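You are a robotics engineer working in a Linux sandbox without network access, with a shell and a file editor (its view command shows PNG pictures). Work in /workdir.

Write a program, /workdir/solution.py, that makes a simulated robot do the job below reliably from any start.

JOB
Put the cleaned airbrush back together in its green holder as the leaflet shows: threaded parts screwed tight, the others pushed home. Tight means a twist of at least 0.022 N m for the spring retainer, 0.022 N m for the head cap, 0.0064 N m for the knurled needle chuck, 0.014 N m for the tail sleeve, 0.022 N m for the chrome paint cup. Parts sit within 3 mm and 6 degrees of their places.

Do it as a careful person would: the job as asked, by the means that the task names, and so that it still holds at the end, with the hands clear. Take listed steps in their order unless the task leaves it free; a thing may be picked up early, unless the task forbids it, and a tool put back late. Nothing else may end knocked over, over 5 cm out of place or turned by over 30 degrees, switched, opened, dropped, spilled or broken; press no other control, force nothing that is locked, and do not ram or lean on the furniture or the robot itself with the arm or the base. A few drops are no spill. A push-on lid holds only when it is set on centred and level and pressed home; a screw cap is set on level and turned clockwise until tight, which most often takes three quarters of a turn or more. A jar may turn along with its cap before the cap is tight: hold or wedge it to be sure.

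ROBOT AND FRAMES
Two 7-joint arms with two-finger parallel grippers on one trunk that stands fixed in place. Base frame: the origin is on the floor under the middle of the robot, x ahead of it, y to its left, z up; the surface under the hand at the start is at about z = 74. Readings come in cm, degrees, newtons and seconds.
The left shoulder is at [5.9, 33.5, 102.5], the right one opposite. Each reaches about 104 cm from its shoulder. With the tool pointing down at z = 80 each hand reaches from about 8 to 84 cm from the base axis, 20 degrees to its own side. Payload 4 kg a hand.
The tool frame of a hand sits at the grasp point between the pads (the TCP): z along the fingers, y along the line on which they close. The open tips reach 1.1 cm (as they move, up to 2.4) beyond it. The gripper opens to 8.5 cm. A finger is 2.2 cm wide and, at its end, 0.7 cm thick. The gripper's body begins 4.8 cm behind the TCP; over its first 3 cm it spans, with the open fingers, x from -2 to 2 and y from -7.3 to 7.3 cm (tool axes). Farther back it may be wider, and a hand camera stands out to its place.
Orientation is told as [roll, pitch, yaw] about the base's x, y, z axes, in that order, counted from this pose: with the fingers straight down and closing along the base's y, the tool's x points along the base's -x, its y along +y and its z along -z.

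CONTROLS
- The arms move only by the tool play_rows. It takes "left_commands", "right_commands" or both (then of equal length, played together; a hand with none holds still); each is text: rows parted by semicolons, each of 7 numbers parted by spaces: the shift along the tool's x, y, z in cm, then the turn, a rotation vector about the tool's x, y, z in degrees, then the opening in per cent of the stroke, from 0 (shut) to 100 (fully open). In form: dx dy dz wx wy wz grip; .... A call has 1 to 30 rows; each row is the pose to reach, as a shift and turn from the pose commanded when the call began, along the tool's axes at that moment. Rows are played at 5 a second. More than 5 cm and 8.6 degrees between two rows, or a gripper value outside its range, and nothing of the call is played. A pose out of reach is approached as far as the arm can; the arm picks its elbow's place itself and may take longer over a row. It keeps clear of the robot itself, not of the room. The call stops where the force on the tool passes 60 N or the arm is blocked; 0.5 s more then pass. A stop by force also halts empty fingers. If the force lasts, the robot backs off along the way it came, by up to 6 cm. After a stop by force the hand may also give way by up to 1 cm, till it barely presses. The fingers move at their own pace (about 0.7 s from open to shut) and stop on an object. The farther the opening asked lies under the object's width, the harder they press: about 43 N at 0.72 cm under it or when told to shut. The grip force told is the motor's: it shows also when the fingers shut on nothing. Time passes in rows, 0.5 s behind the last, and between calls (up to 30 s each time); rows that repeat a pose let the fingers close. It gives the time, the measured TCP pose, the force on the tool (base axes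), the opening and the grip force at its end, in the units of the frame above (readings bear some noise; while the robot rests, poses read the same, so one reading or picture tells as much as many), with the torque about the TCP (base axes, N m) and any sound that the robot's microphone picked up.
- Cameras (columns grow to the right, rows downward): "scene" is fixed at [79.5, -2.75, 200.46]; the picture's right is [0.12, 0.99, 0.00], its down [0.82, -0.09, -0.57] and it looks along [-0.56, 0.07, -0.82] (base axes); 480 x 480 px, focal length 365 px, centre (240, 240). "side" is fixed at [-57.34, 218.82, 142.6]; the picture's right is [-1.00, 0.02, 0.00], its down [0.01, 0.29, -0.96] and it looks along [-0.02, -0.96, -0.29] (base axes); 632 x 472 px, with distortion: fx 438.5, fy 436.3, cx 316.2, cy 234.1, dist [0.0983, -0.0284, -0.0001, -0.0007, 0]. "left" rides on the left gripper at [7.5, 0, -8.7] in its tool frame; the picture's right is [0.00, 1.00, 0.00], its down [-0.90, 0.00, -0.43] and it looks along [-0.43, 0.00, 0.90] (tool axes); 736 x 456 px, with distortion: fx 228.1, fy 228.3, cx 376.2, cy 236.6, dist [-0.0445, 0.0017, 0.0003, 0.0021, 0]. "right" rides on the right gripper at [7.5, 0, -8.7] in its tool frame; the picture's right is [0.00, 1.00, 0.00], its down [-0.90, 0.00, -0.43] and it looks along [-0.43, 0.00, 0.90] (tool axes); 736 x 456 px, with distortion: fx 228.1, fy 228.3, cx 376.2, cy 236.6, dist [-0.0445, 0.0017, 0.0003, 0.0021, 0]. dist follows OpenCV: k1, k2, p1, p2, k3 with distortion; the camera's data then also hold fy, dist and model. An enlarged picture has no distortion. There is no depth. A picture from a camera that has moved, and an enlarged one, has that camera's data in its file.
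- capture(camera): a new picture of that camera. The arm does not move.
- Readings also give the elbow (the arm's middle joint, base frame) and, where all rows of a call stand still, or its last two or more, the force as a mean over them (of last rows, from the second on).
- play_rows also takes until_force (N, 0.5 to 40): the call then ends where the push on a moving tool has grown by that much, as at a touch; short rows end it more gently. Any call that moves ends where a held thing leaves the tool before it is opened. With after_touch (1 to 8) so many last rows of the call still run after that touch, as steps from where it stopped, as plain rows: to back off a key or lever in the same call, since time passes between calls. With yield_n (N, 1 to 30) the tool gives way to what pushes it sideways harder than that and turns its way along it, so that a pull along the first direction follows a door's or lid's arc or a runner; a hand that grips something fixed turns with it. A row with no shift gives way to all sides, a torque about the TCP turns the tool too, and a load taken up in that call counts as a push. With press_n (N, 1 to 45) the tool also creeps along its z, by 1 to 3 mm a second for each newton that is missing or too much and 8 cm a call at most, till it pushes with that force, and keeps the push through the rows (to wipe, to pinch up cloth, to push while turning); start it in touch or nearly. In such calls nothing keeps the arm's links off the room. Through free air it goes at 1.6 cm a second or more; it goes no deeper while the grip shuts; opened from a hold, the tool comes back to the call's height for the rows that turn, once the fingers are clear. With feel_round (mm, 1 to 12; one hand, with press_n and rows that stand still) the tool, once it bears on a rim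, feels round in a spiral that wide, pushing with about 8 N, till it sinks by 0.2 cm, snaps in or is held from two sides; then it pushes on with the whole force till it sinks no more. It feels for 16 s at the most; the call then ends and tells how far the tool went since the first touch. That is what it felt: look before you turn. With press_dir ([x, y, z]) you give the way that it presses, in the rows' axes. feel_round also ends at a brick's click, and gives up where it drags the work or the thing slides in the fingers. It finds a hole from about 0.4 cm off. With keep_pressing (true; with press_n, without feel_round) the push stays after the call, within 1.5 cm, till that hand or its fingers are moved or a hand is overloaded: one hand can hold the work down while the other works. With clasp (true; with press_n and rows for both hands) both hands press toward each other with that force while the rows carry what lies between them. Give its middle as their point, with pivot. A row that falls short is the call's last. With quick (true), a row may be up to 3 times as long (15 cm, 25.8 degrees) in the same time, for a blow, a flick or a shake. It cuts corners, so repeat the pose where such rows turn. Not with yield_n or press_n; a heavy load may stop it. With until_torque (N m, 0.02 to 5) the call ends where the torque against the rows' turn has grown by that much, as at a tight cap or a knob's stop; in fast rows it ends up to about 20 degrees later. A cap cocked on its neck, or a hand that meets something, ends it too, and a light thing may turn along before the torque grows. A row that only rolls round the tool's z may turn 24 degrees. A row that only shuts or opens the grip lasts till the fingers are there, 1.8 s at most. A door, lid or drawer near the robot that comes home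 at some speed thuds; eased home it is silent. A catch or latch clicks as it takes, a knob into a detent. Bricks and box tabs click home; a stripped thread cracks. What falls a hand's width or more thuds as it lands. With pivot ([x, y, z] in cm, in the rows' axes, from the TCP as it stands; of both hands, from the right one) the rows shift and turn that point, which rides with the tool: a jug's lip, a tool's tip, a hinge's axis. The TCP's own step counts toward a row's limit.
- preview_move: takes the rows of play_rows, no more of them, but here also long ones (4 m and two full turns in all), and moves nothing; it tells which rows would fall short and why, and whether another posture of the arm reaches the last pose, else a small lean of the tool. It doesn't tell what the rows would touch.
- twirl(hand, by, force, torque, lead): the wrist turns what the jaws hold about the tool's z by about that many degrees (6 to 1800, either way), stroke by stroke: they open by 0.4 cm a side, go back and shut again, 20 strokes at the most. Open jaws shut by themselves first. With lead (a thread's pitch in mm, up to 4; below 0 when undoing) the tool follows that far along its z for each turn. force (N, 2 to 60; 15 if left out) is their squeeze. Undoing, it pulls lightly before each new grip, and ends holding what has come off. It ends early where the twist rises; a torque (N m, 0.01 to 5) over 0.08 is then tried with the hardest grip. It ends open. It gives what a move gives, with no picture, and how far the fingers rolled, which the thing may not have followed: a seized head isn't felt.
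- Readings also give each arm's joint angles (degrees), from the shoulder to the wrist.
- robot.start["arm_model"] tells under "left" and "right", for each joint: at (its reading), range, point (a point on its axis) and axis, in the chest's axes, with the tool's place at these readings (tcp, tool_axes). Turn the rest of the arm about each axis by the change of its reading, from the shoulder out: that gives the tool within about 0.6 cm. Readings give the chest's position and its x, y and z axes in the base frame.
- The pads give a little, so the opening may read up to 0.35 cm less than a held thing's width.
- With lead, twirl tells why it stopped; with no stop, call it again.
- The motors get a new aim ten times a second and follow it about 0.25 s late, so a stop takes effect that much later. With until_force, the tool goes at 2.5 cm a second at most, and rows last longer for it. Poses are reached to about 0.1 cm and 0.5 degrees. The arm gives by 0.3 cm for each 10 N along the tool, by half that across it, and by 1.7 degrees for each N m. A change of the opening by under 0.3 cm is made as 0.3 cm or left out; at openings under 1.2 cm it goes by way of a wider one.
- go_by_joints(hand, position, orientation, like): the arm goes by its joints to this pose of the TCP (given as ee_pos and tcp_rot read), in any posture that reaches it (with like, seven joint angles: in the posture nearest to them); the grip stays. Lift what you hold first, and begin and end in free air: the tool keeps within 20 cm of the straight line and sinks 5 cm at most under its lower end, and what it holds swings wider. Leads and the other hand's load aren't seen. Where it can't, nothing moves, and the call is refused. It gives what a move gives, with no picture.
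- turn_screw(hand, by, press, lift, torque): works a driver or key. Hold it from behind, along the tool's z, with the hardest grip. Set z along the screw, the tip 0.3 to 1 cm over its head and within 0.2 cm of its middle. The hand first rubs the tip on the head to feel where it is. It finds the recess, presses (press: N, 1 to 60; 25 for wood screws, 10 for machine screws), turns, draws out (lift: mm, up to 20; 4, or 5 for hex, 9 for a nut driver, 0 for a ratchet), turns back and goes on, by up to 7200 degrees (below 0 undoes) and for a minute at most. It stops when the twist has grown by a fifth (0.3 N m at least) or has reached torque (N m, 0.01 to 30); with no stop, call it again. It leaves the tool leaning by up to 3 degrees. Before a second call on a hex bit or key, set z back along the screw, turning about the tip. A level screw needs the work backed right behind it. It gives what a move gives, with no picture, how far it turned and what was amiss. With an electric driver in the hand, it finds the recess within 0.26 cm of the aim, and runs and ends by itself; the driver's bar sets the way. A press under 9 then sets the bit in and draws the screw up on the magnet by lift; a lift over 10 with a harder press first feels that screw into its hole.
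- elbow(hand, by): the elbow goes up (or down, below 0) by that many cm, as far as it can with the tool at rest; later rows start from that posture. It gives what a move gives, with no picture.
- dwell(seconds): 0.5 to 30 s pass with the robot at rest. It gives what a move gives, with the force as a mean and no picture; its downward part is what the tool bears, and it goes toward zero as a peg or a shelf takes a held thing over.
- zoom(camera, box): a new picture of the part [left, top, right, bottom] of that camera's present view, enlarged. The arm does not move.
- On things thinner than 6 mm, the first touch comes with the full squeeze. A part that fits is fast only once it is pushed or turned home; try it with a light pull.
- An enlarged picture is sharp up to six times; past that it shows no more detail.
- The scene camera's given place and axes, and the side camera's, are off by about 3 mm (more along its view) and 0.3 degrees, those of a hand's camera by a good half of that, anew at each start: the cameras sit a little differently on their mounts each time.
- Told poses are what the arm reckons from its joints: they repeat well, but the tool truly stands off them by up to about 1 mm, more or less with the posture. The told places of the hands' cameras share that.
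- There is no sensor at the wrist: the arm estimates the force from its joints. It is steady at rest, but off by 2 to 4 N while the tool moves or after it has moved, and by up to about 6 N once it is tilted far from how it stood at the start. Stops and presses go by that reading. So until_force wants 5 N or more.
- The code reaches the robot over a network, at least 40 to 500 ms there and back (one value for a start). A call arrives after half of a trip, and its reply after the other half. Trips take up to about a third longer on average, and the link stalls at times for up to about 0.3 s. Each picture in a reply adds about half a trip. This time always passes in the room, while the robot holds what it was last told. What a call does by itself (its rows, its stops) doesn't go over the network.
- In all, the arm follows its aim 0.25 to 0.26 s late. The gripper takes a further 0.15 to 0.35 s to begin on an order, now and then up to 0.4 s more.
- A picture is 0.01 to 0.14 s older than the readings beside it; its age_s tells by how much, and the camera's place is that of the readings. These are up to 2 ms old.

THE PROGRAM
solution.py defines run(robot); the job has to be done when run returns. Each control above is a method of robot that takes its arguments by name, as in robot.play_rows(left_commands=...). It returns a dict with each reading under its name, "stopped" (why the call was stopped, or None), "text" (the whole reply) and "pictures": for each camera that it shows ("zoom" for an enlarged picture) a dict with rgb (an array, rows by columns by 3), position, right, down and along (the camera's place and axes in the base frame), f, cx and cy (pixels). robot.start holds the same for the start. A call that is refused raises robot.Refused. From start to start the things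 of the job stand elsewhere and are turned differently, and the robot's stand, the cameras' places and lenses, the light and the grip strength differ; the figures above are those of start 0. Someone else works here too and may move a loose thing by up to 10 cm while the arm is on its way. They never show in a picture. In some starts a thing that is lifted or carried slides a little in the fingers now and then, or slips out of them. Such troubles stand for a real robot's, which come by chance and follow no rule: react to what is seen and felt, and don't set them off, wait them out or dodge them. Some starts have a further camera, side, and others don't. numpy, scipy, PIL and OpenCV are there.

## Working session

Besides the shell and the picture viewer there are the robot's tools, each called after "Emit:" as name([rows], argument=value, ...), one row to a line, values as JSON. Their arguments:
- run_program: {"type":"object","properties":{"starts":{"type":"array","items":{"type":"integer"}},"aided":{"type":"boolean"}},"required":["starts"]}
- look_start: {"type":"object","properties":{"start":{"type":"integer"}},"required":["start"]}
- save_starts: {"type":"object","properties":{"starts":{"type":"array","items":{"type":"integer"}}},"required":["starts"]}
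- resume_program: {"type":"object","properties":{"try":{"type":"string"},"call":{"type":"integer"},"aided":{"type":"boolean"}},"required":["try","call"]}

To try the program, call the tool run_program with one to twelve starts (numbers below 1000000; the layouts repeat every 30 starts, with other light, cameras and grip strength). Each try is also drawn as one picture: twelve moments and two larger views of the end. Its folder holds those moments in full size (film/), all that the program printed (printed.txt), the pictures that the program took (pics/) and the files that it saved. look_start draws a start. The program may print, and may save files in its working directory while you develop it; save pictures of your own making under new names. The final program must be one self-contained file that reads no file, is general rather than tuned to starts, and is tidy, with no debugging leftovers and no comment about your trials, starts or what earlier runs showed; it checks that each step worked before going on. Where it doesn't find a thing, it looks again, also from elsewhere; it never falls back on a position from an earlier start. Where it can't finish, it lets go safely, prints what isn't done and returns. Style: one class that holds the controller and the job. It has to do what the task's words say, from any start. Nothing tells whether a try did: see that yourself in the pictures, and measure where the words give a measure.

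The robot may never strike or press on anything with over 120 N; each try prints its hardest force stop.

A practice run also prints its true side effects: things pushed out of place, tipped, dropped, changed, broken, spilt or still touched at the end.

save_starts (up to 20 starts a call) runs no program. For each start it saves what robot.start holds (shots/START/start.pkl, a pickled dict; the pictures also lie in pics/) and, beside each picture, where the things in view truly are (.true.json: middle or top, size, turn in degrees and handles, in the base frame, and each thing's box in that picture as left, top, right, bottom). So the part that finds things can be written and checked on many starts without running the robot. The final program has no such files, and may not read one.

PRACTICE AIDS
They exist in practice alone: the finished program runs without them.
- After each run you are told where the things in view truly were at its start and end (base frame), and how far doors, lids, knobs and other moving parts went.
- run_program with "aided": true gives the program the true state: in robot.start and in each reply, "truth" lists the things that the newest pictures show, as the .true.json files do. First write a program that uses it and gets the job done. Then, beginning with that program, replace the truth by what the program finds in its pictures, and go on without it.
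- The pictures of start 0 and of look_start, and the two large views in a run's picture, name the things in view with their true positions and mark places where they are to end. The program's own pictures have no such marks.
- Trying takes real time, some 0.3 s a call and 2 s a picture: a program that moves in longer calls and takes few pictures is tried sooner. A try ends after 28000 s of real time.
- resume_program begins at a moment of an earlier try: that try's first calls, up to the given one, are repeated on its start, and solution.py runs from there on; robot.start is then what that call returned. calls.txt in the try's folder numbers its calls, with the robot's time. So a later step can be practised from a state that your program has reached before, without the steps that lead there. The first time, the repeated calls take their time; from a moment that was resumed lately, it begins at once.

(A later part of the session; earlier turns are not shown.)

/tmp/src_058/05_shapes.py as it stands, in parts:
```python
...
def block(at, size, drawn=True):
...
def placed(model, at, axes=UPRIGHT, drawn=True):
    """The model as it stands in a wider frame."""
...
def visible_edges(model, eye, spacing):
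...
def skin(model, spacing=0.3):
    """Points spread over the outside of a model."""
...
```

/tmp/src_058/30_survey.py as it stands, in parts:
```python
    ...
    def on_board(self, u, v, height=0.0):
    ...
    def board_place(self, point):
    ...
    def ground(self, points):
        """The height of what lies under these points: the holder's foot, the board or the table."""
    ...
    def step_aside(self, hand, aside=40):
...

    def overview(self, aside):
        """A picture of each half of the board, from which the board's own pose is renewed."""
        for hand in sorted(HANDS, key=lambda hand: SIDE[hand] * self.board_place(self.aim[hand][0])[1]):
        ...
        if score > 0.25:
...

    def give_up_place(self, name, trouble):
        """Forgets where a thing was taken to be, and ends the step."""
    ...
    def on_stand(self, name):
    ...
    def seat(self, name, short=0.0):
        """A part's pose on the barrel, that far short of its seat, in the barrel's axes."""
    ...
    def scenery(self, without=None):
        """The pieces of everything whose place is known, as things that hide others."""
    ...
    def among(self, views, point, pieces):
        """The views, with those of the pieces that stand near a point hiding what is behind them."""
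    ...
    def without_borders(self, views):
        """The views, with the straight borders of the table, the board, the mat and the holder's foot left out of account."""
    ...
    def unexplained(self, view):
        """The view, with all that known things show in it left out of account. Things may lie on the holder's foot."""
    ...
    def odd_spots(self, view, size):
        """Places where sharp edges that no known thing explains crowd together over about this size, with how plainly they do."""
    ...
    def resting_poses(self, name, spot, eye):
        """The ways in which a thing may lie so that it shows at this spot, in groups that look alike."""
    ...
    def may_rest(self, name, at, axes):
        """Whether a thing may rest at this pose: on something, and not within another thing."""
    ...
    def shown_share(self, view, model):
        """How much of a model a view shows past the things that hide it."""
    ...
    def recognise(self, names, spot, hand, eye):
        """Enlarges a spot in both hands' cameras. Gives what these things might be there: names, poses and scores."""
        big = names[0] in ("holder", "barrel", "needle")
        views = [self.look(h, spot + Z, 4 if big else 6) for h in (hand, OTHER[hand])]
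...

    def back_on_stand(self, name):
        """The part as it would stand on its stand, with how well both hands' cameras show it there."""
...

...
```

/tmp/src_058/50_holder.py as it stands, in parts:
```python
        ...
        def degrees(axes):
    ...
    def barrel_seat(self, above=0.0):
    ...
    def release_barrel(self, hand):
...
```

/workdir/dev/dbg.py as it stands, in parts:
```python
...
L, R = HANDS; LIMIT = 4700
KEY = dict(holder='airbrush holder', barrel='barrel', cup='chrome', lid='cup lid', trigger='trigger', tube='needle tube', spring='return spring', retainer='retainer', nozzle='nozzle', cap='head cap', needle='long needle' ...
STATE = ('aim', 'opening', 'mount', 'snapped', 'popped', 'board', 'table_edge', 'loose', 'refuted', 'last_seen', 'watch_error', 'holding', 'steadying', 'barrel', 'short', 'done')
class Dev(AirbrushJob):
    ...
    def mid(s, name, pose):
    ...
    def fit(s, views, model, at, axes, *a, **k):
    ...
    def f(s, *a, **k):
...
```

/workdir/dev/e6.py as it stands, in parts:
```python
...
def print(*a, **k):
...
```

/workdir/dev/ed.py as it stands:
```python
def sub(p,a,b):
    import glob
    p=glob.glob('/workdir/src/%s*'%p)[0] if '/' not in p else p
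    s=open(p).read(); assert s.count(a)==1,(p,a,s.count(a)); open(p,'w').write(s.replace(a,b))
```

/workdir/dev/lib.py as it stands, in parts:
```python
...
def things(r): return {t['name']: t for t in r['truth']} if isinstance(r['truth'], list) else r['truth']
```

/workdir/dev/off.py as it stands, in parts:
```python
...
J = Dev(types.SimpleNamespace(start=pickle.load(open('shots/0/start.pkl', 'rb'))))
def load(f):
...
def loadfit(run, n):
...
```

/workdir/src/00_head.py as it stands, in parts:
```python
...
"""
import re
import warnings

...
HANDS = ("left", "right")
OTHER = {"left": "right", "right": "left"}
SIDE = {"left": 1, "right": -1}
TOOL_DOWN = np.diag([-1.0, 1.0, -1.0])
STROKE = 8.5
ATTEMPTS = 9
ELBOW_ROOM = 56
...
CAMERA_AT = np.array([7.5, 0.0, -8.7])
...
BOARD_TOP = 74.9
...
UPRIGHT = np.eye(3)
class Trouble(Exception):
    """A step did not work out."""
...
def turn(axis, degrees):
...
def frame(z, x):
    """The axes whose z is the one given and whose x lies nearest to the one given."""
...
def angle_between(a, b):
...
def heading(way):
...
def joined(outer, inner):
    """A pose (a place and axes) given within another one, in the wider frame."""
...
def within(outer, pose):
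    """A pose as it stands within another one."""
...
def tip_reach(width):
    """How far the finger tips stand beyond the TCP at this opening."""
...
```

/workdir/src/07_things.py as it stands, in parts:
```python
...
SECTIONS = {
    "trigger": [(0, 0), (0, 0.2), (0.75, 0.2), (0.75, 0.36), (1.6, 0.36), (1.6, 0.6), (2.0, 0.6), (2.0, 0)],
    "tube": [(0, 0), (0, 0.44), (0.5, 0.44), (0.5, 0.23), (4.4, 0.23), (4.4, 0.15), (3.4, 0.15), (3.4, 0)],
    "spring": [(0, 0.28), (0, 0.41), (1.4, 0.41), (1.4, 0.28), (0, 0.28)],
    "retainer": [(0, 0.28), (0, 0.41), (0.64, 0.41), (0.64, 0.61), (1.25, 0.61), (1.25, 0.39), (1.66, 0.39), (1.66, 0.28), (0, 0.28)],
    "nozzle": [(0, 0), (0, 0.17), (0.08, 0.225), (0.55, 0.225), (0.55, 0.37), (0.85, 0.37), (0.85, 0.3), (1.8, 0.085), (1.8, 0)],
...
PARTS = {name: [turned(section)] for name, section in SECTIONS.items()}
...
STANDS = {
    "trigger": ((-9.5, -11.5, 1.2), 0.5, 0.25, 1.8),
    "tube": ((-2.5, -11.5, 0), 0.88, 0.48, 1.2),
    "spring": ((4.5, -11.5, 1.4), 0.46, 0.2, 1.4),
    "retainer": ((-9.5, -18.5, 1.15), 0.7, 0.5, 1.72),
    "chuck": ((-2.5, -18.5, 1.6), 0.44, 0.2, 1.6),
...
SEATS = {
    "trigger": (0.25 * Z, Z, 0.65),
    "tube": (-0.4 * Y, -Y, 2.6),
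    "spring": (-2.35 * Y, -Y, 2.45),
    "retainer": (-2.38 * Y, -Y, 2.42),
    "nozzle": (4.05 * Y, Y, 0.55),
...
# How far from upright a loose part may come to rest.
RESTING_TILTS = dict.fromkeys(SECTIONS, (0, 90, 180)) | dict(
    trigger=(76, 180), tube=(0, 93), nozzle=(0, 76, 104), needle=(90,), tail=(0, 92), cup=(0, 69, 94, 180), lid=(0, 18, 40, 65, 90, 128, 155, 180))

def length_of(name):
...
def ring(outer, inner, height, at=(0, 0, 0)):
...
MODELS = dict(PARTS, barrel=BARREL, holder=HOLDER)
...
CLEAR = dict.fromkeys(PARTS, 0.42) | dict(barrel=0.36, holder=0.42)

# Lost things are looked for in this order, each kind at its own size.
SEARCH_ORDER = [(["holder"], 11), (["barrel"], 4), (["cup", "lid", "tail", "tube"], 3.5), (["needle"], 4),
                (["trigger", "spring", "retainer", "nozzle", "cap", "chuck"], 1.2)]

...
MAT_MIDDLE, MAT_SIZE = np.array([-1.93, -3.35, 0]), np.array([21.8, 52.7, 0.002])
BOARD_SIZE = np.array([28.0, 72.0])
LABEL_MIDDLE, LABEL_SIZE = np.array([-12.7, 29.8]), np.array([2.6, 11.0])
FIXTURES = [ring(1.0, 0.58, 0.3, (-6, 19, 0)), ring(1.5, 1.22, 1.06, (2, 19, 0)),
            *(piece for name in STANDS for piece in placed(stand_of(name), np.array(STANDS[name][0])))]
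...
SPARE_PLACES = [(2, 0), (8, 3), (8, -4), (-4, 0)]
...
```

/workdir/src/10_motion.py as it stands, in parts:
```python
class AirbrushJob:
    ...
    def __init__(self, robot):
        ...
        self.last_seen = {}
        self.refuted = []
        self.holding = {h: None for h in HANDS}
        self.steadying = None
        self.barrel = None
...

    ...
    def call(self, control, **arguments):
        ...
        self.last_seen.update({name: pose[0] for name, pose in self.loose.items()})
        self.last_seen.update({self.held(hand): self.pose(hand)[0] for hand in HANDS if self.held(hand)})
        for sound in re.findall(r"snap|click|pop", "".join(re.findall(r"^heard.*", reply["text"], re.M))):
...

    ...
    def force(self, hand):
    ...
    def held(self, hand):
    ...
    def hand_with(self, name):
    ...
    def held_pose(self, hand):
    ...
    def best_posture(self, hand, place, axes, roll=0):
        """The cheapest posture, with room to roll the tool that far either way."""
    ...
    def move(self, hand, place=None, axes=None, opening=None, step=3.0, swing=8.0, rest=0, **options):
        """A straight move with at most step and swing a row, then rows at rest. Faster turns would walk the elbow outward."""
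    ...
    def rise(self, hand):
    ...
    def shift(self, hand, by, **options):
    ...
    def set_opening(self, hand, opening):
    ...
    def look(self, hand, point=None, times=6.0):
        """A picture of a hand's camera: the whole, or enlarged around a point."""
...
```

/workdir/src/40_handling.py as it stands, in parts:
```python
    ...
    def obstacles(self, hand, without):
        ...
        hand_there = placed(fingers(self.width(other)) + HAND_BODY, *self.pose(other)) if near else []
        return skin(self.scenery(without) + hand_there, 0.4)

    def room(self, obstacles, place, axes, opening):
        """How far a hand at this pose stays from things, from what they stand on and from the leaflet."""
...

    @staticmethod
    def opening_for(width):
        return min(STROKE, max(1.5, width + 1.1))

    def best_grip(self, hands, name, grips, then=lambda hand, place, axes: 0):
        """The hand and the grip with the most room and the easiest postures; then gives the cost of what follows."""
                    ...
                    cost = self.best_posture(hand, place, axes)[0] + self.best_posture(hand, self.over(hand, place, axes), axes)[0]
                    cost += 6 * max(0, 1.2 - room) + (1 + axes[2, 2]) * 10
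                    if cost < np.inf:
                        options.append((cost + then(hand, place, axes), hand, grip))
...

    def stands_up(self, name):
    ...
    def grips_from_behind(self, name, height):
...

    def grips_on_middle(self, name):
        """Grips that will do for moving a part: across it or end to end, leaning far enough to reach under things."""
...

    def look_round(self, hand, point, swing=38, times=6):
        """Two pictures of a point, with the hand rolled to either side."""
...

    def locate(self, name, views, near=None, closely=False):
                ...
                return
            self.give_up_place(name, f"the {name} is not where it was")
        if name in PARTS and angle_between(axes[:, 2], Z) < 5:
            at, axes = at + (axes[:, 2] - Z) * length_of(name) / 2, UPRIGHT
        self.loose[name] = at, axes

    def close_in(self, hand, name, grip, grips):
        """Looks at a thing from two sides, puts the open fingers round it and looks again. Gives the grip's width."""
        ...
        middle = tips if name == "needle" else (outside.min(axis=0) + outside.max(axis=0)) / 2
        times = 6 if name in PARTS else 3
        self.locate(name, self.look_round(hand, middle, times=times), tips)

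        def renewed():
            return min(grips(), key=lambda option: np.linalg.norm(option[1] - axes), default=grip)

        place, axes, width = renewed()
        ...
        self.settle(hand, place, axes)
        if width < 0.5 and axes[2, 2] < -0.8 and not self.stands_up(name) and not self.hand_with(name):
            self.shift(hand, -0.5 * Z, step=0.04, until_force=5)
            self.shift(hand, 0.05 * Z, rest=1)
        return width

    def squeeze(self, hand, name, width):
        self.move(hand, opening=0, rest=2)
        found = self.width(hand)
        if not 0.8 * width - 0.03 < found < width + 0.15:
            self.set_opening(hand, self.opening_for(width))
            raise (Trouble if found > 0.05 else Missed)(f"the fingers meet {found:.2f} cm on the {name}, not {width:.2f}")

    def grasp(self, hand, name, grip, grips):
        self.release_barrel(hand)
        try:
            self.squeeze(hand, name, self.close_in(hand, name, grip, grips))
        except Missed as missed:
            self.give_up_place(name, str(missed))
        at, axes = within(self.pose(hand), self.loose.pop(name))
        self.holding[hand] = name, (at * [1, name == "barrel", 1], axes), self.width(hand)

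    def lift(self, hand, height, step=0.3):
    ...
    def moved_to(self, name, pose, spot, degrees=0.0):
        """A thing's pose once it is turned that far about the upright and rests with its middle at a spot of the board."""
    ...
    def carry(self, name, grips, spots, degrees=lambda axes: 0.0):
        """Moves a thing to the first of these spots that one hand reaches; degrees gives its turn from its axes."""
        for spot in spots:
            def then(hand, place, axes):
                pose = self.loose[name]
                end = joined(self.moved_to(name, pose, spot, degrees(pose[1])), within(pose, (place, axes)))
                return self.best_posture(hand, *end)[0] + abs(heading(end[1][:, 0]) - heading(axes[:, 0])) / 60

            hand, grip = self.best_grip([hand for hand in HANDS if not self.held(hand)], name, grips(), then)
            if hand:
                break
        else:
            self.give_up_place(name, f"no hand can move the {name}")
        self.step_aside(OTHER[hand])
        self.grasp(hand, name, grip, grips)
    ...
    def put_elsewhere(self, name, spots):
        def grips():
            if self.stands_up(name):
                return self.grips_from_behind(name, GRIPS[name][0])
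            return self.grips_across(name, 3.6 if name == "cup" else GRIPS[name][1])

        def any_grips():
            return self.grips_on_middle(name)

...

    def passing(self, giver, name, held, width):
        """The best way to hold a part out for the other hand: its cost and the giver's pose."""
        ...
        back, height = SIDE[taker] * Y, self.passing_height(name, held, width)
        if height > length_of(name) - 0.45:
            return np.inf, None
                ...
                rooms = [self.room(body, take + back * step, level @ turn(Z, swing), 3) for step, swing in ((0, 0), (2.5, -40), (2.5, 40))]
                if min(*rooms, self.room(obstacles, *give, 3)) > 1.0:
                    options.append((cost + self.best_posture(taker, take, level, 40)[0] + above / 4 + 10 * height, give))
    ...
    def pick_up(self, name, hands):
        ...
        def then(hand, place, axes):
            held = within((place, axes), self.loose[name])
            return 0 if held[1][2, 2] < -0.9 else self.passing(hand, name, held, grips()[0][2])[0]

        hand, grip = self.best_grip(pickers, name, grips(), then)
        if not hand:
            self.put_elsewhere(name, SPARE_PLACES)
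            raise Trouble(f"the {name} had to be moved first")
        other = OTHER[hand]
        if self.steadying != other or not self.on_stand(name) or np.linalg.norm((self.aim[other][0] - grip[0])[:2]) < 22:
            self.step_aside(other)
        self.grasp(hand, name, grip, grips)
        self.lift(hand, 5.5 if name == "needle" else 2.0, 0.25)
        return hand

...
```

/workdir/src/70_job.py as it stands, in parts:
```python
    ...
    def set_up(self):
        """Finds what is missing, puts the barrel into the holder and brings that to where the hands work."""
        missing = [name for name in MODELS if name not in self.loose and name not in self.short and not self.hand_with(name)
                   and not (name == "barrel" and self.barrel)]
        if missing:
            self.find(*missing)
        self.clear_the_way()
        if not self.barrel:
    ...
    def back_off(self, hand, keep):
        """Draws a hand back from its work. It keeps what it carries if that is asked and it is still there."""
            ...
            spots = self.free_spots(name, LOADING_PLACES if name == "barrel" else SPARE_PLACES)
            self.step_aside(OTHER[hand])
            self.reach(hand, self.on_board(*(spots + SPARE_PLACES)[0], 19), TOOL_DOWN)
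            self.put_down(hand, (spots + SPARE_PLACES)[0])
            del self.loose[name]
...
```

```bash
cd /workdir && cp -r src /tmp/src_059 && for d in runs/057_start* runs/059_start*; do awk '/ hand_over /{f=1} f&&/-> \[.* t[0-9]/{match($0,/ t[0-9.]+ h[0-9.]+/); printf "%s %s;", n, substr($0,RSTART,RLENGTH); f=0} / grasp /{n=$4}' $d/log.txt; done | tr ';' '\n' | awk '{t=substr($2,2)-90; h=substr($3,2)%180-90; a[$1]=a[$1] sprintf(" %.0f", sqrt(t*t+h*h))} END{for(k in a) print k, a[k]}'
cat > /tmp/p2.py <<'EOF'
exec(open('dev/ed.py').read())
# things
sub('07_', '"trigger": [(0, 0), (0, 0.2), (0.75, 0.2), (0.75, 0.36), (1.6, 0.36), (1.6, 0.6), (2.0, 0.6), (2.0, 0)],',
 '"trigger": [(0, 0), (0, 0.1), (0.12, 0.19), (0.6, 0.19), (0.6, 0.38), (0.76, 0.38), (0.76, 0.235), (1.6, 0.235),\n                (1.6, 0.6), (2.0, 0.6), (2.0, 0)],')
sub('07_', '''RESTING_TILTS = dict.fromkeys(SECTIONS, (0, 90, 180)) | dict(
    trigger=(76, 180), tube=(0, 93), nozzle=(0, 76, 104), needle=(90,), tail=(0, 92), cup=(0, 69, 94, 180), lid=(0, 18, 40, 65, 90, 128, 155, 180))''',
'''RESTING_TILTS = {
    "trigger": (0, 40, 76, 110, 180), "tube": (0, 70, 93, 116), "spring": (0, 90), "retainer": (0, 73, 90, 118, 180),
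    "nozzle": (0, 76, 104), "cap": (0, 96, 180), "needle": (83, 90, 97), "chuck": (0, 90, 180), "tail": (0, 75, 93, 110),
    "cup": (0, 69, 94, 180), "lid": (0, 18, 40, 65, 90, 128, 155, 180),
}''')
sub('07_', '''# Lost things are looked for in this order, each kind at its own size.
SEARCH_ORDER = [(["holder"], 11), (["barrel"], 4), (["cup", "lid", "tail", "tube"], 3.5), (["needle"], 4),
                (["trigger", "spring", "retainer", "nozzle", "cap", "chuck"], 1.2)]''',
'''# Things are looked for in this order, each kind at its own size: from high above, and then from close by.
SEARCH_ORDER = [(["holder"], 11, False), (["barrel"], 4, False), (["cup", "lid"], 3.5, False),
                (["cup", "lid", "tail", "tube"], 3.5, True), (["needle"], 4, True),
                (["trigger", "spring", "retainer", "nozzle", "cap", "chuck"], 1.2, True)]''')
sub('07_', 'BOARD_SIZE = np.array([28.0, 72.0])\n', 'BOARD_SIZE = np.array([28.0, 72.0])\nBOARD = [block((0, 0, -0.45), (*BOARD_SIZE, 0.9))]\n')
sub('00_', 'ATTEMPTS = 9', 'ATTEMPTS = 12')
# motion
sub('10_', '''        self.refuted = []
''', '''        self.refuted = []
        self.failed_grips = []
''')
sub('10_', '{self.held(hand): self.pose(hand)[0] for', '{self.held(hand): self.held_pose(hand)[0] for')
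# survey
sub('30_', '''    def overview(self, aside):''', '''    def crossing(self, hand, place):
        """The cost of reaching over into the other hand's side."""
        return 0.7 * max(0, -SIDE[hand] * self.board_place(place)[1] - 14)

    def make_way(self, hand, *places):
        """Takes the other hand aside, for this one to work at these places."""
        self.step_aside(OTHER[hand], 46 if any(self.crossing(hand, place) for place in places) else 40)

    def overview(self, aside):''')
s = open('src/30_survey.py').read()
i = s.index('    def back_on_stand')
s = s[:i] + '''    def look_closely(self, point, times):
        """Two enlarged pictures of a point, from as near as a hand has room and from where little hides it."""
        obstacles, disc = skin(self.scenery(), 0.4), [ring(0.7, 0, 0.3, point)]
        pieces, options = [piece for piece in self.scenery() if np.linalg.norm(piece["at"] - point) < 11], []
        for yaw, ahead in itertools.product(range(0, 360, 30), (0, 4)):
            tools = [turn(Z, yaw + roll) @ TOOL_DOWN for roll in (0, -45, 45)]
            places = (point + ahead * X + height * Z for height in (7, 10, 13, 16, 19))
            place = next((place for place in places if min(self.room(obstacles, place, tool, STROKE) for tool in tools) > 1.2), None)
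            if place is not None:
                eyes = [place + tool @ CAMERA_AT for tool in tools[1:]]
                shown = sum(len(visible_edges(disc + pieces, eye, 0.1)[0]) / len(visible_edges(disc, eye, 0.1)[0]) for eye in eyes)
                cost = (place[2] - point[2] + 2 * ahead) / 3 - 8 * shown
                options += [(cost + self.best_posture(hand, place, tools[0], 45)[0] + self.crossing(hand, place), hand, place, tools[0])
                            for hand in HANDS if not self.held(hand)]
        cost, hand, place, axes = min(options, key=lambda option: option[0], default=(np.inf, None, None, None))
        if cost == np.inf:
            return []
        self.make_way(hand, place)
        self.rise(hand)
        self.set_opening(hand, STROKE)
        self.reach(hand, place, axes, 45)
        return self.among(self.look_round(hand, point, 45, times), point, self.scenery())

    def identify(self, name, views, spot, eye):
        """The poses in which close views might show a part at a spot, with their scores."""
        reach, options = 1.2 + length_of(name) / 2, []
        for guesses in self.resting_poses(name, spot, eye):
            at, axes, score = self.fit(views, PARTS[name], *guesses[0], [reach * X, reach * Y], [10 * X, 10 * Y, 10 * Z], guesses)
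            if self.may_rest(name, at, axes):
                shown = np.mean([self.shown_share(view, placed(PARTS[name], at, axes)) for view in views])
                options.append((name, (at, axes), score * min(1, shown / 0.6)))
        return options

    def trace_needle(self, hand, at, axes):
        """Enlarges both ends of the needle, to see how far it reaches and which of them is its point."""
        ends = at, at + length_of("needle") * axes[:, 2]
        views = self.without_borders(self.among([self.look(hand, end, 4.5) for end in ends], at, self.scenery()))
        shifts = 2.0 * axes[:, 2], 0.2 * np.cross(Z, axes[:, 2])
        fits = [self.fit(views, PARTS["needle"], *pose, shifts) for pose in ((at, axes), (ends[1], axes @ turn(X, 180)))]
        return [("needle", (at, axes), score) for at, axes, score in fits]

    def inspect(self, names, spot, eye):
        """Looks at a spot from close by. Gives what these parts might be there: names, poses and scores."""
        views = self.look_closely(spot + 0.4 * Z, min(6, 18 / (0.6 + max(map(length_of, names)))))
        views = [self.unexplained(view) for view in views]
        options = [option for name in names if views for option in self.identify(name, views, spot, eye)]
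        if options and names == ["needle"]:
            return self.trace_needle(views[0]["hand"], *max(options, key=lambda option: option[2])[1])
        return options

    def back_on_stand(self, name):
        """The part as it would stand on its stand, with how well both hands' cameras show it there."""
        at = self.on_board(*STANDS[name][0])
        views = self.among([self.look(hand, at + Z * length_of(name) / 2) for hand in HANDS], at, self.scenery())
        return name, (at, UPRIGHT), np.mean([self.fit([view], PARTS[name], at, UPRIGHT, [0.4 * X, 0.4 * Y])[2] for view in views])

    def look_at_seat(self, name, anyhow):
        """Notes if a thing that was lost right by its seat, or anyhow, has come to rest in it."""
        if "holder" not in self.loose or name == "holder" or (name in PARTS and not self.barrel):
            return
        depth = SEATS[name][2] if name in PARTS else 0.0
        at, axes = joined(self.barrel_seat(), self.seat(name, depth / 2)) if name in PARTS else self.barrel_seat()
        if not anyhow and np.linalg.norm((self.last_seen.get(name, 0 * at) - at)[:2]) > 1.2 + depth / 2:
            return
        middle = skin(placed(MODELS[name], at, axes)).mean(axis=0) if name != "needle" else at + 9 * axes[:, 2]
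        views = self.look_closely(middle, 3.5)
        if views:
            shifts = np.array([0.4, 0.4, 0.3 + depth / 2])[:, None] * axes.T
            found, found_axes, score = self.fit(views, MODELS[name], at, axes, shifts)
            if score > CLEAR[name] and self.shown_share(views[0], placed(MODELS[name], found, found_axes)) > 0.2:
                if name in PARTS:
                    self.barrel, self.short[name] = self.barrel_seat(), max(0, depth / 2 + (found - at) @ axes[:, 2])
                elif found[2] < at[2] + 0.35:
                    self.barrel = found, found_axes

    def note(self, likeliest, options):
        """Notes the likeliest pose of a thing. A place where it was looked for in vain counts for less."""
        for name, pose, score in sorted(options, key=lambda option: -option[2])[:1]:
            middle = skin(placed(MODELS[name], *pose)).mean(axis=0)
            score *= 0.85 ** sum(other == name and np.linalg.norm(middle - place) < 3 for other, place in self.refuted)
            if score > likeliest[name][0]:
                likeliest[name] = score, pose
            if score > CLEAR[name] + 0.12:
                self.loose[name] = pose

    def search(self, views, names, size, closely, likeliest):
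        """Looks at the spots that stand out most, near where these things were last, till they are beyond doubt."""
        def promise(spot):
            away = min(np.linalg.norm((spot[1] - self.last_seen.get(name, spot[1]))[:2]) for name in wanted)
            return spot[0] / (1 + away ** 2 / 200)

        tried = []
        while (wanted := self.missing(names)) and len(tried) < (3 if closely else 7):
            spots = [(*spot, view["hand"], view["place"]) for view in views for spot in self.odd_spots(view, size)
                     if all(np.linalg.norm(spot[1] - other) > 1.5 + size * closely / 2 for other in tried)]
            if not spots:
                break
            _, spot, hand, eye = max(spots, key=promise)
            tried.append(spot)
            self.note(likeliest, self.inspect(wanted, spot, eye) if closely else self.recognise(wanted, spot, hand, eye))

    def missing(self, names=MODELS):
        return [name for name in names if name not in self.loose and name not in self.short and not self.hand_with(name)
                and not (name == "barrel" and self.barrel)]

    def find(self):
        """Looks all over the board for the things whose place isn't known, from elsewhere too if need be."""
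        likeliest = dict.fromkeys(MODELS, (0, None))
        for aside, margin in ((17, 0.03), (25, 0.0), (9, -0.08)):
            for name in self.missing():
                self.look_at_seat(name, anyhow=aside == 25)
            if not self.missing():
                return
            views = self.overview(aside)
            for name in self.missing(STANDS):
                if np.linalg.norm((self.board_place(self.last_seen[name]) - STANDS[name][0])[:2]) < 5:
                    self.note(likeliest, [self.back_on_stand(name)])
            for kind, size, closely in SEARCH_ORDER:
                self.search(views, kind, size, closely, likeliest)
                self.loose.update({name: likeliest[name][1] for name in self.missing(kind) if likeliest[name][0] > CLEAR[name] + margin})
        if self.missing():
            raise Trouble("not to be found: " + ", ".join(self.missing()))
'''
open('src/30_survey.py', 'w').write(s)
sub('30_', '''big = names[0] in ("holder", "barrel", "needle")''', '''big = names[0] in ("holder", "barrel")''')
sub('00_', 'import re\n', 'import itertools\nimport re\n')
sub('70_', '''        missing = [name for name in MODELS if name not in self.loose and name not in self.short and not self.hand_with(name)
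                   and not (name == "barrel" and self.barrel)]
        if missing:
            self.find(*missing)
''', '''        self.find()
''')
# handling
sub('40_', '''        return skin(self.scenery(without) + hand_there, 0.4)''', '''        on_table = without in self.loose and self.loose[without][0][2] < BOARD_TOP - 0.5 + 2.0 * (without in PARTS) and np.any(
            self.ground(skin(placed(MODELS[without], *self.loose[without]))) < BOARD_TOP)
        return skin(self.scenery(without) + hand_there + placed(BOARD, *self.board) * on_table, 0.4)''')
sub('40_', '''                    cost += 6 * max(0, 1.2 - room) + (1 + axes[2, 2]) * 10
''', '''                    cost += 6 * max(0, 1.2 - room) + (1 + axes[2, 2]) * 10 + self.crossing(hand, place)
                    cost += 8 * sum(self.grip_distance(grip, failed) < 0.7 for failed in self.failed_grips)
''')
sub('40_', '''    def best_grip(self''', '''    @staticmethod
    def grip_distance(grip, other):
        return np.linalg.norm(grip[1] - other[1]) + 0.2 * np.linalg.norm(grip[0] - other[0])

    def best_grip(self''')
s = open('src/40_handling.py').read()
i, j = s.index('    def grips_on_middle'), s.index('    def look_round')
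s = s[:i] + '''    def grips_anywhere(self, name):
        """Grips that will do for moving a part: across it or end to end, leaning far enough to reach under things."""
        at, axes = self.loose[name]
        points, grips = at + skin(MODELS[name], 0.1) @ axes.T, []
        if abs(axes[2, 2]) > 0.95:
            ways = [turn(Z, spin) @ X for spin in range(0, 180, 30)]
        else:
            ways = frame(Z, axes[:, 2]).T[int(length_of(name) > 3):2]
        for way in ways:
            along = np.cross(Z, way)
            low, high = (points @ along).min() - 0.7, (points @ along).max() + 0.7
            for station in np.linspace(low, high, 2 * int(np.sqrt(high - low)) + 1):
                under = points[np.abs(points @ along - station) < 1.1]
                width = np.ptp(under @ way)
                middle = station * along + ((under @ way).min() + width / 2) * way
                middle[2] = max(self.ground(under).min() + 0.05, under[:, 2].min() - 0.3)
                for lean in (0, -25, 25, -45, 45, -55, 55):
                    z = turn(way, lean) @ -Z
                    x = np.cross(way, z)
                    tip = middle + 1.1 * x * np.sign(np.round(x[2], 3))
                    grips += [(tip - z * tip_reach(width), frame(z, sign * x), width) for sign in (1, -1)]
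        return grips

''' + s[j:]
open('src/40_handling.py', 'w').write(s)
sub('40_', '''            self.give_up_place(name, f"the {name} is not where it was")
''', '''            self.give_up_place(name, f"the {name} is not where it was")
        points = skin(placed(MODELS[name], at, axes), 0.1)
        gap = (points[:, 2] - self.ground(points)).min()
        if name in PARTS and len(turns) and abs(gap) < 0.45:
            at, axes, _ = self.fit(views, PARTS[name], at - gap * Z, axes, np.array(shifts) * [0.4, 0.4, 0] @ np.eye(3), np.array(turns) / 4)
''')
open('src/40_handling.py', 'a').write('')
EOF
python3 /tmp/p2.py
```

```text
tail  1 1 2 1 2 1 1 1 5
trigger  2
cap  9 2 28 28 28 8 3
chuck  89 4 4 18 2
retainer  1 1 1 2 5 2 2
tube  2 2 2 1 2 3 2 2 4 1
cup  3 0 1 2 1 2 3 2
spring  14 90 10
nozzle  4 1 2 2 3
```

```bash
cd /workdir && cat > /tmp/p3.py <<'EOF'
exec(open('dev/ed.py').read())
sub('40_', '''        if name in PARTS and len(turns) and abs(gap) < 0.45:
            at, axes, _ = self.fit(views, PARTS[name], at - gap * Z, axes, np.array(shifts) * [0.4, 0.4, 0] @ np.eye(3), np.array(turns) / 4)
''', '''        if name in PARTS and name != "needle" and len(turns) and abs(gap) < 0.45:
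            at, axes, _ = self.fit(views, PARTS[name], at - gap * Z, axes, [0.35 * X, 0.35 * Y], turns / 4)
''')
sub('40_', '''        on_table = without in self.loose and self.loose[without][0][2] < BOARD_TOP - 0.5 + 2.0 * (without in PARTS) and np.any(
            self.ground(skin(placed(MODELS[without], *self.loose[without]))) < BOARD_TOP)
''', '''        on_table = without in self.loose and skin(placed(MODELS[without], *self.loose[without]))[:, 2].min() < BOARD_TOP - 0.5
''')
sub('40_', '''            return min(grips(), key=lambda option: np.linalg.norm(option[1] - axes), default=grip)
''', '''            place, axes, width = min(grips(), key=lambda option: self.grip_distance(option, grip), default=grip)
            return place + 0.3 * Z * thin, axes, width
''')
sub('40_', '''        times = 6 if name in PARTS else 3
''', '''        times = 6 if name in PARTS else 3
        thin = width < 0.5 and axes[2, 2] < -0.8 and outside[:, 2].min() < self.ground(tips) + 0.3 and not self.stands_up(name)
''')
sub('40_', '''        if width < 0.5 and axes[2, 2] < -0.8 and not self.stands_up(name) and not self.hand_with(name):
            self.shift(hand, -0.5 * Z, step=0.04, until_force=5)
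            self.shift(hand, 0.05 * Z, rest=1)
        return width

    def squeeze(self, hand, name, width):
        self.move(hand, opening=0, rest=2)
        found = self.width(hand)
        if not 0.8 * width - 0.03 < found < width + 0.15:
            self.set_opening(hand, self.opening_for(width))
            raise (Trouble if found > 0.05 else Missed)(f"the fingers meet {found:.2f} cm on the {name}, not {width:.2f}")

    def grasp(self, hand, name, grip, grips):
        self.release_barrel(hand)
        try:
            self.squeeze(hand, name, self.close_in(hand, name, grip, grips))
        except Missed as missed:
            self.give_up_place(name, str(missed))
        at, axes = within(self.pose(hand), self.loose.pop(name))
        self.holding[hand] = name, (at * [1, name == "barrel", 1], axes), self.width(hand)
''', '''        if thin:
            self.touch_down(hand, 5.0 if name == "needle" else 2.0)
        return width

    def touch_down(self, hand, push):
        """Lowers the finger tips till they bear on the ground, so that they get round something thin."""
        self.shift(hand, -0.08 * Z, rest=2)
        free = self.force(hand)[2]
        for _ in range(10):
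            self.shift(hand, -0.08 * Z, rest=2)
            if self.force(hand)[2] - free > push:
                break

    def squeeze(self, hand, name, width, anyhow=False):
        """Shuts the fingers on a thing. Tells whether it is as wide as it should be; if not, only anyhow they keep it."""
        self.move(hand, opening=0, rest=2)
        found = self.width(hand)
        proper = 0.8 * width - 0.03 < found < width + 0.15
        if not proper and not (anyhow and found > 0.08):
            self.set_opening(hand, self.opening_for(width))
            raise (Trouble if found > 0.08 else Missed)(f"the fingers meet {found:.2f} cm on the {name}, not {width:.2f}")
        return proper

    def grasp(self, hand, name, grip, grips):
        """Takes hold of a thing. Tells whether the grip is as planned: a part that lies loose is kept in any grip."""
        self.release_barrel(hand)
        anyhow = name in PARTS and not self.on_stand(name) and not self.hand_with(name)
        try:
            proper = self.squeeze(hand, name, self.close_in(hand, name, grip, grips), anyhow)
        except Trouble as trouble:
            self.failed_grips.append(grip)
            if isinstance(trouble, Missed):
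                self.give_up_place(name, str(trouble))
            raise
        at, axes = within(self.pose(hand), self.loose.pop(name))
        across_fingers = abs(axes[1, 2]) > 0.3 or name == "barrel"
        self.holding[hand] = name, (at * [1, across_fingers, 1], axes), self.width(hand)
        return proper
''')
sub('40_', '''        for spot in spots:
            def then(hand, place, axes):
                pose = self.loose[name]
                end = joined(self.moved_to(name, pose, spot, degrees(pose[1])), within(pose, (place, axes)))
                return self.best_posture(hand, *end)[0] + abs(heading(end[1][:, 0]) - heading(axes[:, 0])) / 60
''', '''        pose = self.loose[name]
        middle = skin(placed(MODELS[name], *pose)).mean(axis=0)
        for spot in spots:
            goal = self.moved_to(name, pose, spot, degrees(pose[1]))

            def then(hand, place, axes):
                end = joined(goal, within(pose, (place, axes)))
                cost = self.best_posture(hand, *end)[0] + abs(heading(end[1][:, 0]) - heading(axes[:, 0])) / 60
                return cost + self.crossing(hand, end[0]) / 3 + 2 * abs((middle - place) @ axes[:, 0])
''')
sub('40_', '''        self.step_aside(OTHER[hand])
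        self.grasp(hand, name, grip, grips)
        if grip[1][2, 2] > -0.95:''', '''        self.make_way(hand, grip[0], goal[0])
        self.grasp(hand, name, grip, grips)
        if grip[1][2, 2] > -0.95:''')
sub('40_', 'return self.grips_on_middle(name)', 'return self.grips_anywhere(name)')
sub('40_', '''    def passing(self, giver, name, held, width):''', '''    def passing(self, giver, name, held, width, spare=0.0):''')
sub('40_', '''        if height > length_of(name) - 0.45:''', '''        if height > length_of(name) - 0.33 - spare:''')
sub('40_', '''if min(*rooms, self.room(obstacles, *give, 3)) > 1.0:''', '''if min(*rooms, self.room(obstacles, *give, 3)) > 0.7 + 2.5 * spare:''')
sub('40_', '''grips()[0][2])[0]
''', '''grip_width, 0.12)[0]
''')
sub('40_', '''        def then(hand, place, axes):
            held = within((place, axes), self.loose[name])
''', '''        def then(hand, place, axes):
            held, grip_width = within((place, axes), self.loose[name]), grips()[0][2]
''')
sub('40_', '''        if cost == np.inf:
            raise Trouble(f"the hands can't pass the {name}")''', '''        if cost == np.inf:
            self.back_off(giver, keep=False)
            raise Trouble(f"the hands can't pass the {name}")''')
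sub('40_', '''        def grips():
            place, axes, width = self.grips_from_behind(name, height)[0]
''', '''        def grips():
            if angle_between(self.loose[name][1][:, 2], SIDE[taker] * Y) > 12:
                self.holding[giver] = name, within(self.pose(giver), self.loose[name]), self.width(giver)
                raise Trouble(f"the {name} has turned in the fingers")
            place, axes, width = self.grips_from_behind(name, height)[0]
''')
sub('40_', '''            self.put_elsewhere(name, SPARE_PLACES)
            raise''', '''            self.put_elsewhere(name, SPARE_PLACES)
            del self.loose[name]
            raise''')
sub('40_', '''            self.step_aside(other)
        self.grasp(hand, name, grip, grips)
        self.lift(hand, 5.5 if name == "needle" else 2.0, 0.25)
''', '''            self.make_way(hand, grip[0])
        proper = self.grasp(hand, name, grip, grips)
        self.lift(hand, 5.5 if name == "needle" else 2.0, 0.25)
        if not proper:
            self.back_off(hand, keep=False)
            raise Trouble(f"the {name} sat badly in the fingers")
''')
EOF
python3 /tmp/p3.py; sed -i "s/'refuted', /'refuted', 'failed_grips', /" dev/dbg.py
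cat > dev/t_id.py <<'EOF'
exec(open('/workdir/dev/off.py').read())
import re
C = [('059_start0', 50, 'trigger', 278), ('059_start2', 41, 'trigger', 207), ('059_start10', 51, 'chuck', 340), ('059_start9', 52, 'chuck', 369), ('059_start9', 69, 'spring', 742), ('059_start6', 70, 'tube', 683)]
if len(sys.argv) > 1:
    C = []
    for d in sorted(glob.glob('runs/059_start*')):
        lost = None; L = open(d + '/log.txt').read().split('\n')
        for i, l in enumerate(L):
            if ' DROP ' in l: lost = l.split()[2]
            if 'RECOVERED' in l or 'hand_over' in l: lost = None
            m = re.match(r' *#(\d+) fit(\d+) locate s\S+ by \[.*?\] \[(.*?)\]', l)
            if m and lost in sys.argv[1].split(',') and 'locate ' + lost in L[i - 1] and any(abs(float(x)) > 0 for x in m[3].split()): C.append((d[5:], int(m[2]), lost, int(m[1])))
    C = C[::int(sys.argv[2])]
for run, n, name, call in C:
    k = max(int(f.split('_')[-1][:-4]) for f in glob.glob(f'runs/{run}/state_*.pkl') if int(f.split('_')[-1][:-4]) <= call)
    J.__dict__.update(pickle.load(open(f'runs/{run}/state_{k}.pkl', 'rb'))); J.loose.pop(name, None)
    V, model, at, axes, a, kw, r = loadfit(run, n); mid = at + axes[:, 2] * length_of(name) / 2
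    tr = [re.search(r'true (\[.*?\]) y(\S+) t(\S+)', l) for l in open(f'runs/{run}/log.txt') if 'true [' in l and int(l.split()[0][1:]) <= call and ('-> ' + name + ' s') in l][-1]
    spot = np.r_[mid[:2] + [0.5, -0.4], BOARD_TOP]; t = time.time()
    V = [J.unexplained({k: v for k, v in view.items() if k != 'near'}) for view in V]
    O = sorted(J.identify(name, V, spot, spot + 40 * Z), key=lambda o: -o[2])
    print(run[9:], n, name, 'old %.2f' % r[2], 'near' if np.linalg.norm(np.array(eval(tr[1])) - mid) < 2 else 'EMPTY', tr[1], 't' + tr[3], '|', *['%.2f %s;' % (o[2], J.mid(name, o[1])) for o in O[:2]], '%.0fs' % (time.time() - t), flush=True)
EOF
(python3 dev/t_id.py trigger,retainer,tube,cap 2 > /tmp/o1.txt 2>&1 &  python3 dev/t_id.py spring,chuck,nozzle,tail 2 > /tmp/o2.txt 2>&1; wait); sed 's/  */ /g' /tmp/o1.txt /tmp/o2.txt
```

```text
0 50 trigger old 0.33 near [43.3, 1.6, 75.4] t78 | 0.26 [43.61 1.02 75.81] t108.1 h172.5; 0.21 [43.3 2.82 75.73] t36.5 h313.8; 3s
0 54 tube old 0.50 near [29.9, -4.0, 76.2] t121 | 0.68 [29.89 -3.91 76.07] t120.1 h267.5; 0.48 [29.8 -4.5 76.07] t63.9 h86.0; 4s
0 58 tube old 0.87 near [50.0, -12.8, 75.2] t93 | 0.84 [ 49.86 -12.83 75.25] t92.2 h143.1; 0.57 [ 50.17 -13.4 76.07] t116.6 h134.7; 4s
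0 66 tube old 0.56 near [29.5, -5.0, 76.0] t115 | 0.51 [32.47 -6.55 76.07] t113.6 h122.6; 0.42 [32.08 -6.42 76.07] t67.0 h123.8; 5s
0 70 tube old 0.59 near [29.5, -5.0, 76.0] t115 | 0.53 [29.54 -4.9 76.07] t64.0 h92.7; 0.50 [29.84 -5.03 75.25] t101.1 h265.0; 5s
0 74 tube old 0.59 near [29.5, -5.0, 76.0] t115 | 0.33 [30.02 -4.98 76.07] t120.2 h259.9; 0.32 [29.9 -5.49 75.25] t96.2 h95.1; 5s
10 76 retainer old 0.55 EMPTY [29.7, 0.5, 75.5] t90 | 0.54 [43.91 -1.64 75.64] t89.1 h270.2; 0.29 [43.91 -1.38 75.73] t172.2 h54.9; 3s
10 84 retainer old 0.26 EMPTY [28.9, 0.4, 75.6] t120 | 0.31 [ 26.99 -11.07 74.61] t95.5 h141.8; 0.22 [ 26.8 -10.98 74.83] t175.7 h185.8; 7s
2 41 trigger old 0.29 near [30.0, -4.1, 75.0] t180 | 0.22 [29.85 -4.3 75. ] t164.9 h303.1; 0.20 [29.95 -4.81 74.83] t30.6 h259.7; 4s
2 58 retainer old 0.22 EMPTY [31.7, -2.0, 74.7] t120 | 0.15 [30. -4.58 74.83] t169.7 h219.1; 0.13 [33.66 -7.24 75.54] t75.6 h116.5; 7s
2 60 retainer old 0.25 near [31.7, -2.0, 74.7] t120 | 0.45 [31.74 -2.04 74.74] t124.8 h313.1; 0.34 [31.73 -2.03 74.61] t117.2 h316.0; 9s
2 67 tube old 0.84 near [34.4, -3.0, 75.2] t93 | 0.57 [34.37 -3.13 75.25] t87.2 h86.3; 0.49 [34.07 -3.07 76.07] t115.8 h75.6; 6s
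6 47 retainer old 0.49 near [37.4, 6.9, 75.5] t90 | 0.24 [37.34 6.62 75.73] t167.9 h251.2; 0.21 [37.35 6.67 75.64] t128.2 h323.1; 4s
6 53 retainer old 0.61 near [33.0, 5.8, 74.6] t90 | 0.60 [33.03 5.85 74.61] t89.6 h263.5; 0.58 [33.04 5.84 74.64] t89.8 h263.7; 4s
6 59 retainer old 0.60 EMPTY [38.2, 6.6, 75.5] t90 | 0.59 [51.76 5.59 75.51] t89.6 h238.6; 0.56 [51.76 5.58 75.54] t89.6 h237.2; 4s
6 69 tube old 0.19 EMPTY [37.0, 6.6, 75.2] t93 | 0.29 [60.81 32.62 77.1 ] t6.7 h59.7; 0.15 [60.79 33.26 76.07] t59.6 h320.6; 4s
6 71 tube old 0.23 EMPTY [37.0, 6.6, 75.2] t93 | 0.52 [57.91 17.7 76.07] t72.1 h310.7; 0.33 [59.76 13.86 75.25] t91.3 h96.2; 5s
6 73 tube old 0.15 EMPTY [37.0, 6.6, 75.2] t93 | 0.30 [62.12 30.04 77.1 ] t7.7 h209.3; 0.22 [63.09 29.11 76.07] t114.6 h135.6; 4s
7 55 cap old 0.52 near [26.7, 4.9, 74.6] t97 | 0.50 [26.76 4.93 74.62] t98.8 h285.9; 0.16 [26.51 5.05 75.15] t6.0 h251.1; 3s
7 57 cap old 0.50 near [26.7, 4.9, 74.6] t97 | 0.49 [26.75 4.91 74.62] t98.6 h285.9; 0.21 [26.5 4.98 75.15] t23.8 h260.9; 3s
7 79 trigger old 0.48 near [33.0, -19.2, 75.9] t180 | 0.69 [ 33.31 -19.28 75.9 ] t179.8 h334.3; 0.32 [ 33.31 -20.2 75.9 ] t6.7 h188.9; 3s
7 84 trigger old 0.42 near [30.7, -8.3, 77.5] t0 | 0.78 [30.97 -8.3 77.36] t0.7 h62.2; 0.57 [31.37 -8.49 77.19] t20.9 h152.1; 6s
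7 87 trigger old 0.28 EMPTY [45.4, -14.1, 75.9] t180 | 0.21 [42.36 19.12 75.81] t102.1 h235.6; 0.19 [43.81 17.61 75.37] t75.2 h185.1; 3s
8 75 cap old 0.51 near [38.9, 12.3, 75.5] t97 | 0.47 [38.82 12.26 75.52] t96.5 h116.6; 0.29 [39.33 11.35 76.05] t5.7 h351.2; 2s
8 86 cap old 0.54 EMPTY [31.8, 16.3, 75.5] t97 | 0.55 [44.83 0.28 75.52] t97.8 h97.5; 0.25 [45.2 -0.84 76.05] t3.5 h51.7; 2s
0 78 spring old 0.53 near [33.3, -7.9, 75.3] t90 | 0.60 [33.13 -7.96 75.31] t83.2 h14.7; 0.21 [32.89 -8.18 75.6 ] t9.0 h108.7; 3s
0 83 spring old 0.49 near [43.2, -9.1, 75.3] t90 | 0.48 [43.06 -9.16 75.31] t91.0 h209.6; 0.23 [42.79 -9.48 75.6 ] t3.5 h225.3; 3s
0 93 chuck old 0.55 near [29.2, -8.8, 75.3] t90 | 0.47 [29.15 -8.75 75.34] t87.7 h67.3; 0.23 [29.11 -9.21 75.5 ] t11.6 h82.9; 2s
10 47 chuck old 0.50 near [28.9, -1.4, 75.3] t90 | 0.38 [29.55 -2.33 75.5 ] t19.1 h245.0; 0.09 [29.95 -3.35 75.34] t60.2 h4.1; 2s
10 53 chuck old 0.41 near [26.9, -11.1, 74.4] t90 | 0.41 [ 26.86 -11.23 74.44] t96.3 h41.8; 0.33 [ 26.81 -11.3 74.6 ] t10.1 h19.0; 3s
10 61 chuck old 0.25 EMPTY [26.9, -11.1, 74.4] t90 | 0.22 [35.85 6.72 75.34] t117.9 h359.2; 0.21 [36.31 9.32 75.5 ] t5.6 h332.2; 3s
11 49 tail old 0.73 EMPTY [53.0, -17.7, 75.5] t94 | 0.67 [52.36 -3.3 75.51] t93.8 h265.6; 0.49 [52.09 -2.98 76.27] t71.2 h257.0; 4s
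11 55 tail old 0.68 EMPTY [38.2, -3.5, 75.5] t94 | 0.60 [52.03 -3.75 75.51] t94.5 h269.0; 0.44 [52.19 -3.5 76.27] t71.1 h274.0; 5s
11 76 nozzle old 0.79 EMPTY [39.6, 13.5, 75.2] t105 | 0.56 [52.56 -3.21 75.25] t103.5 h86.8; 0.18 [53.31 -2.24 75.34] t50.2 h252.4; 2s
17 43 nozzle old 0.77 EMPTY [40.8, 20.2, 75.2] t105 | 0.32 [53.89 3.29 75.34] t93.7 h277.6; 0.25 [54.33 3.44 75.25] t110.7 h244.3; 2s
17 49 nozzle old 0.68 near [42.8, 21.3, 75.2] t105 | 0.65 [42.9 21.79 75.25] t104.8 h155.5; 0.42 [42.97 21.75 75.34] t77.4 h157.7; 2s
17 53 nozzle old 0.69 near [42.8, 22.3, 75.2] t105 | 0.67 [42.85 22.44 75.25] t104.9 h163.5; 0.42 [42.92 22.41 75.34] t80.6 h164.3; 3s
2 44 spring old 0.35 EMPTY [34.0, -5.0, 75.3] t90 | 0.35 [29.98 -3.85 74.41] t61.7 h174.3; 0.28 [30.17 -3.99 74.7 ] t19.0 h212.9; 3s
2 48 spring old 0.24 EMPTY [34.0, -5.0, 75.3] t90 | 0.22 [33.37 -1.35 75.31] t72.5 h73.0; 4s
6 78 tail old 0.83 near [53.6, -9.3, 75.5] t94 | 0.78 [53.54 -9.28 75.51] t94.3 h266.7; 0.60 [53.77 -9.31 76.27] t69.0 h273.8; 6s
6 86 tail old 0.71 near [53.5, -9.9, 75.5] t94 | 0.68 [ 53.5 -10.06 75.51] t93.1 h263.3; 0.40 [53.51 -9.16 76.1 ] t103.8 h268.0; 5s
6 92 tail old 0.86 near [45.4, -4.7, 75.5] t94 | 0.77 [45.42 -4.68 75.51] t90.4 h190.6; 0.65 [45.26 -4.91 76.1 ] t107.2 h185.6; 6s
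6 98 tail old 0.72 near [44.4, -1.7, 75.5] t94 | 0.61 [44.43 -1.71 75.51] t97.6 h265.5; 0.45 [44.16 -1.59 76.27] t81.1 h258.5; 4s
6 106 tail old 0.74 EMPTY [52.8, -9.2, 75.5] t94 | 0.60 [51.73 5.56 75.51] t96.8 h270.3; 0.43 [51.58 5.69 76.27] t72.7 h269.5; 4s
6 114 tail old 0.73 near [45.6, -2.5, 75.5] t94 | 0.63 [45.66 -2.55 75.51] t97.4 h265.9; 0.46 [45.36 -2.39 76.27] t80.2 h257.9; 4s
8 53 nozzle old 0.75 EMPTY [35.2, 8.5, 75.2] t105 | 0.19 [37.22 0.14 75.25] t98.9 h285.8; 0.17 [37.39 -0.16 75.34] t28.9 h261.9; 2s
8 57 nozzle old 0.71 near [41.3, -0.9, 75.2] t105 | 0.19 [41.33 0.37 75.8 ] t30.8 h177.5; 0.02 [42.49 -0.49 75.25] t86.9 h242.4; 2s
9 54 chuck old 0.42 near [41.2, -3.7, 75.3] t90 | 0.15 [42.75 -5.01 75.34] t34.3 h181.5; 0.09 [43.2 -2.8 75.5] t13.4 h327.0; 2s
9 59 chuck old 0.64 near [45.7, -2.4, 75.3] t90 | 0.63 [45.51 -2.46 75.34] t88.7 h175.0; 0.23 [45.74 -2.79 75.5 ] t10.2 h273.8; 2s
9 69 spring old 0.21 EMPTY [39.9, -0.9, 75.3] t90 | 0.28 [44.09 -0.69 75.31] t77.0 h121.8; 0.13 [44.17 -0.52 75.6 ] t9.7 h179.3; 3s
9 75 spring old 0.12 EMPTY [39.9, -0.9, 75.3] t90 | 0.24 [36.98 1.1 74.41] t91.6 h271.0; 0.11 [35.62 1.22 74.7 ] t4.7 h290.3; 5s
9 79 spring old 0.18 EMPTY [39.9, -0.9, 75.3] t90 | 0.34 [32.68 7.25 74.7 ] t16.2 h182.5; 0.27 [32.4 10.33 74.41] t56.3 h0.7; 3s
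```

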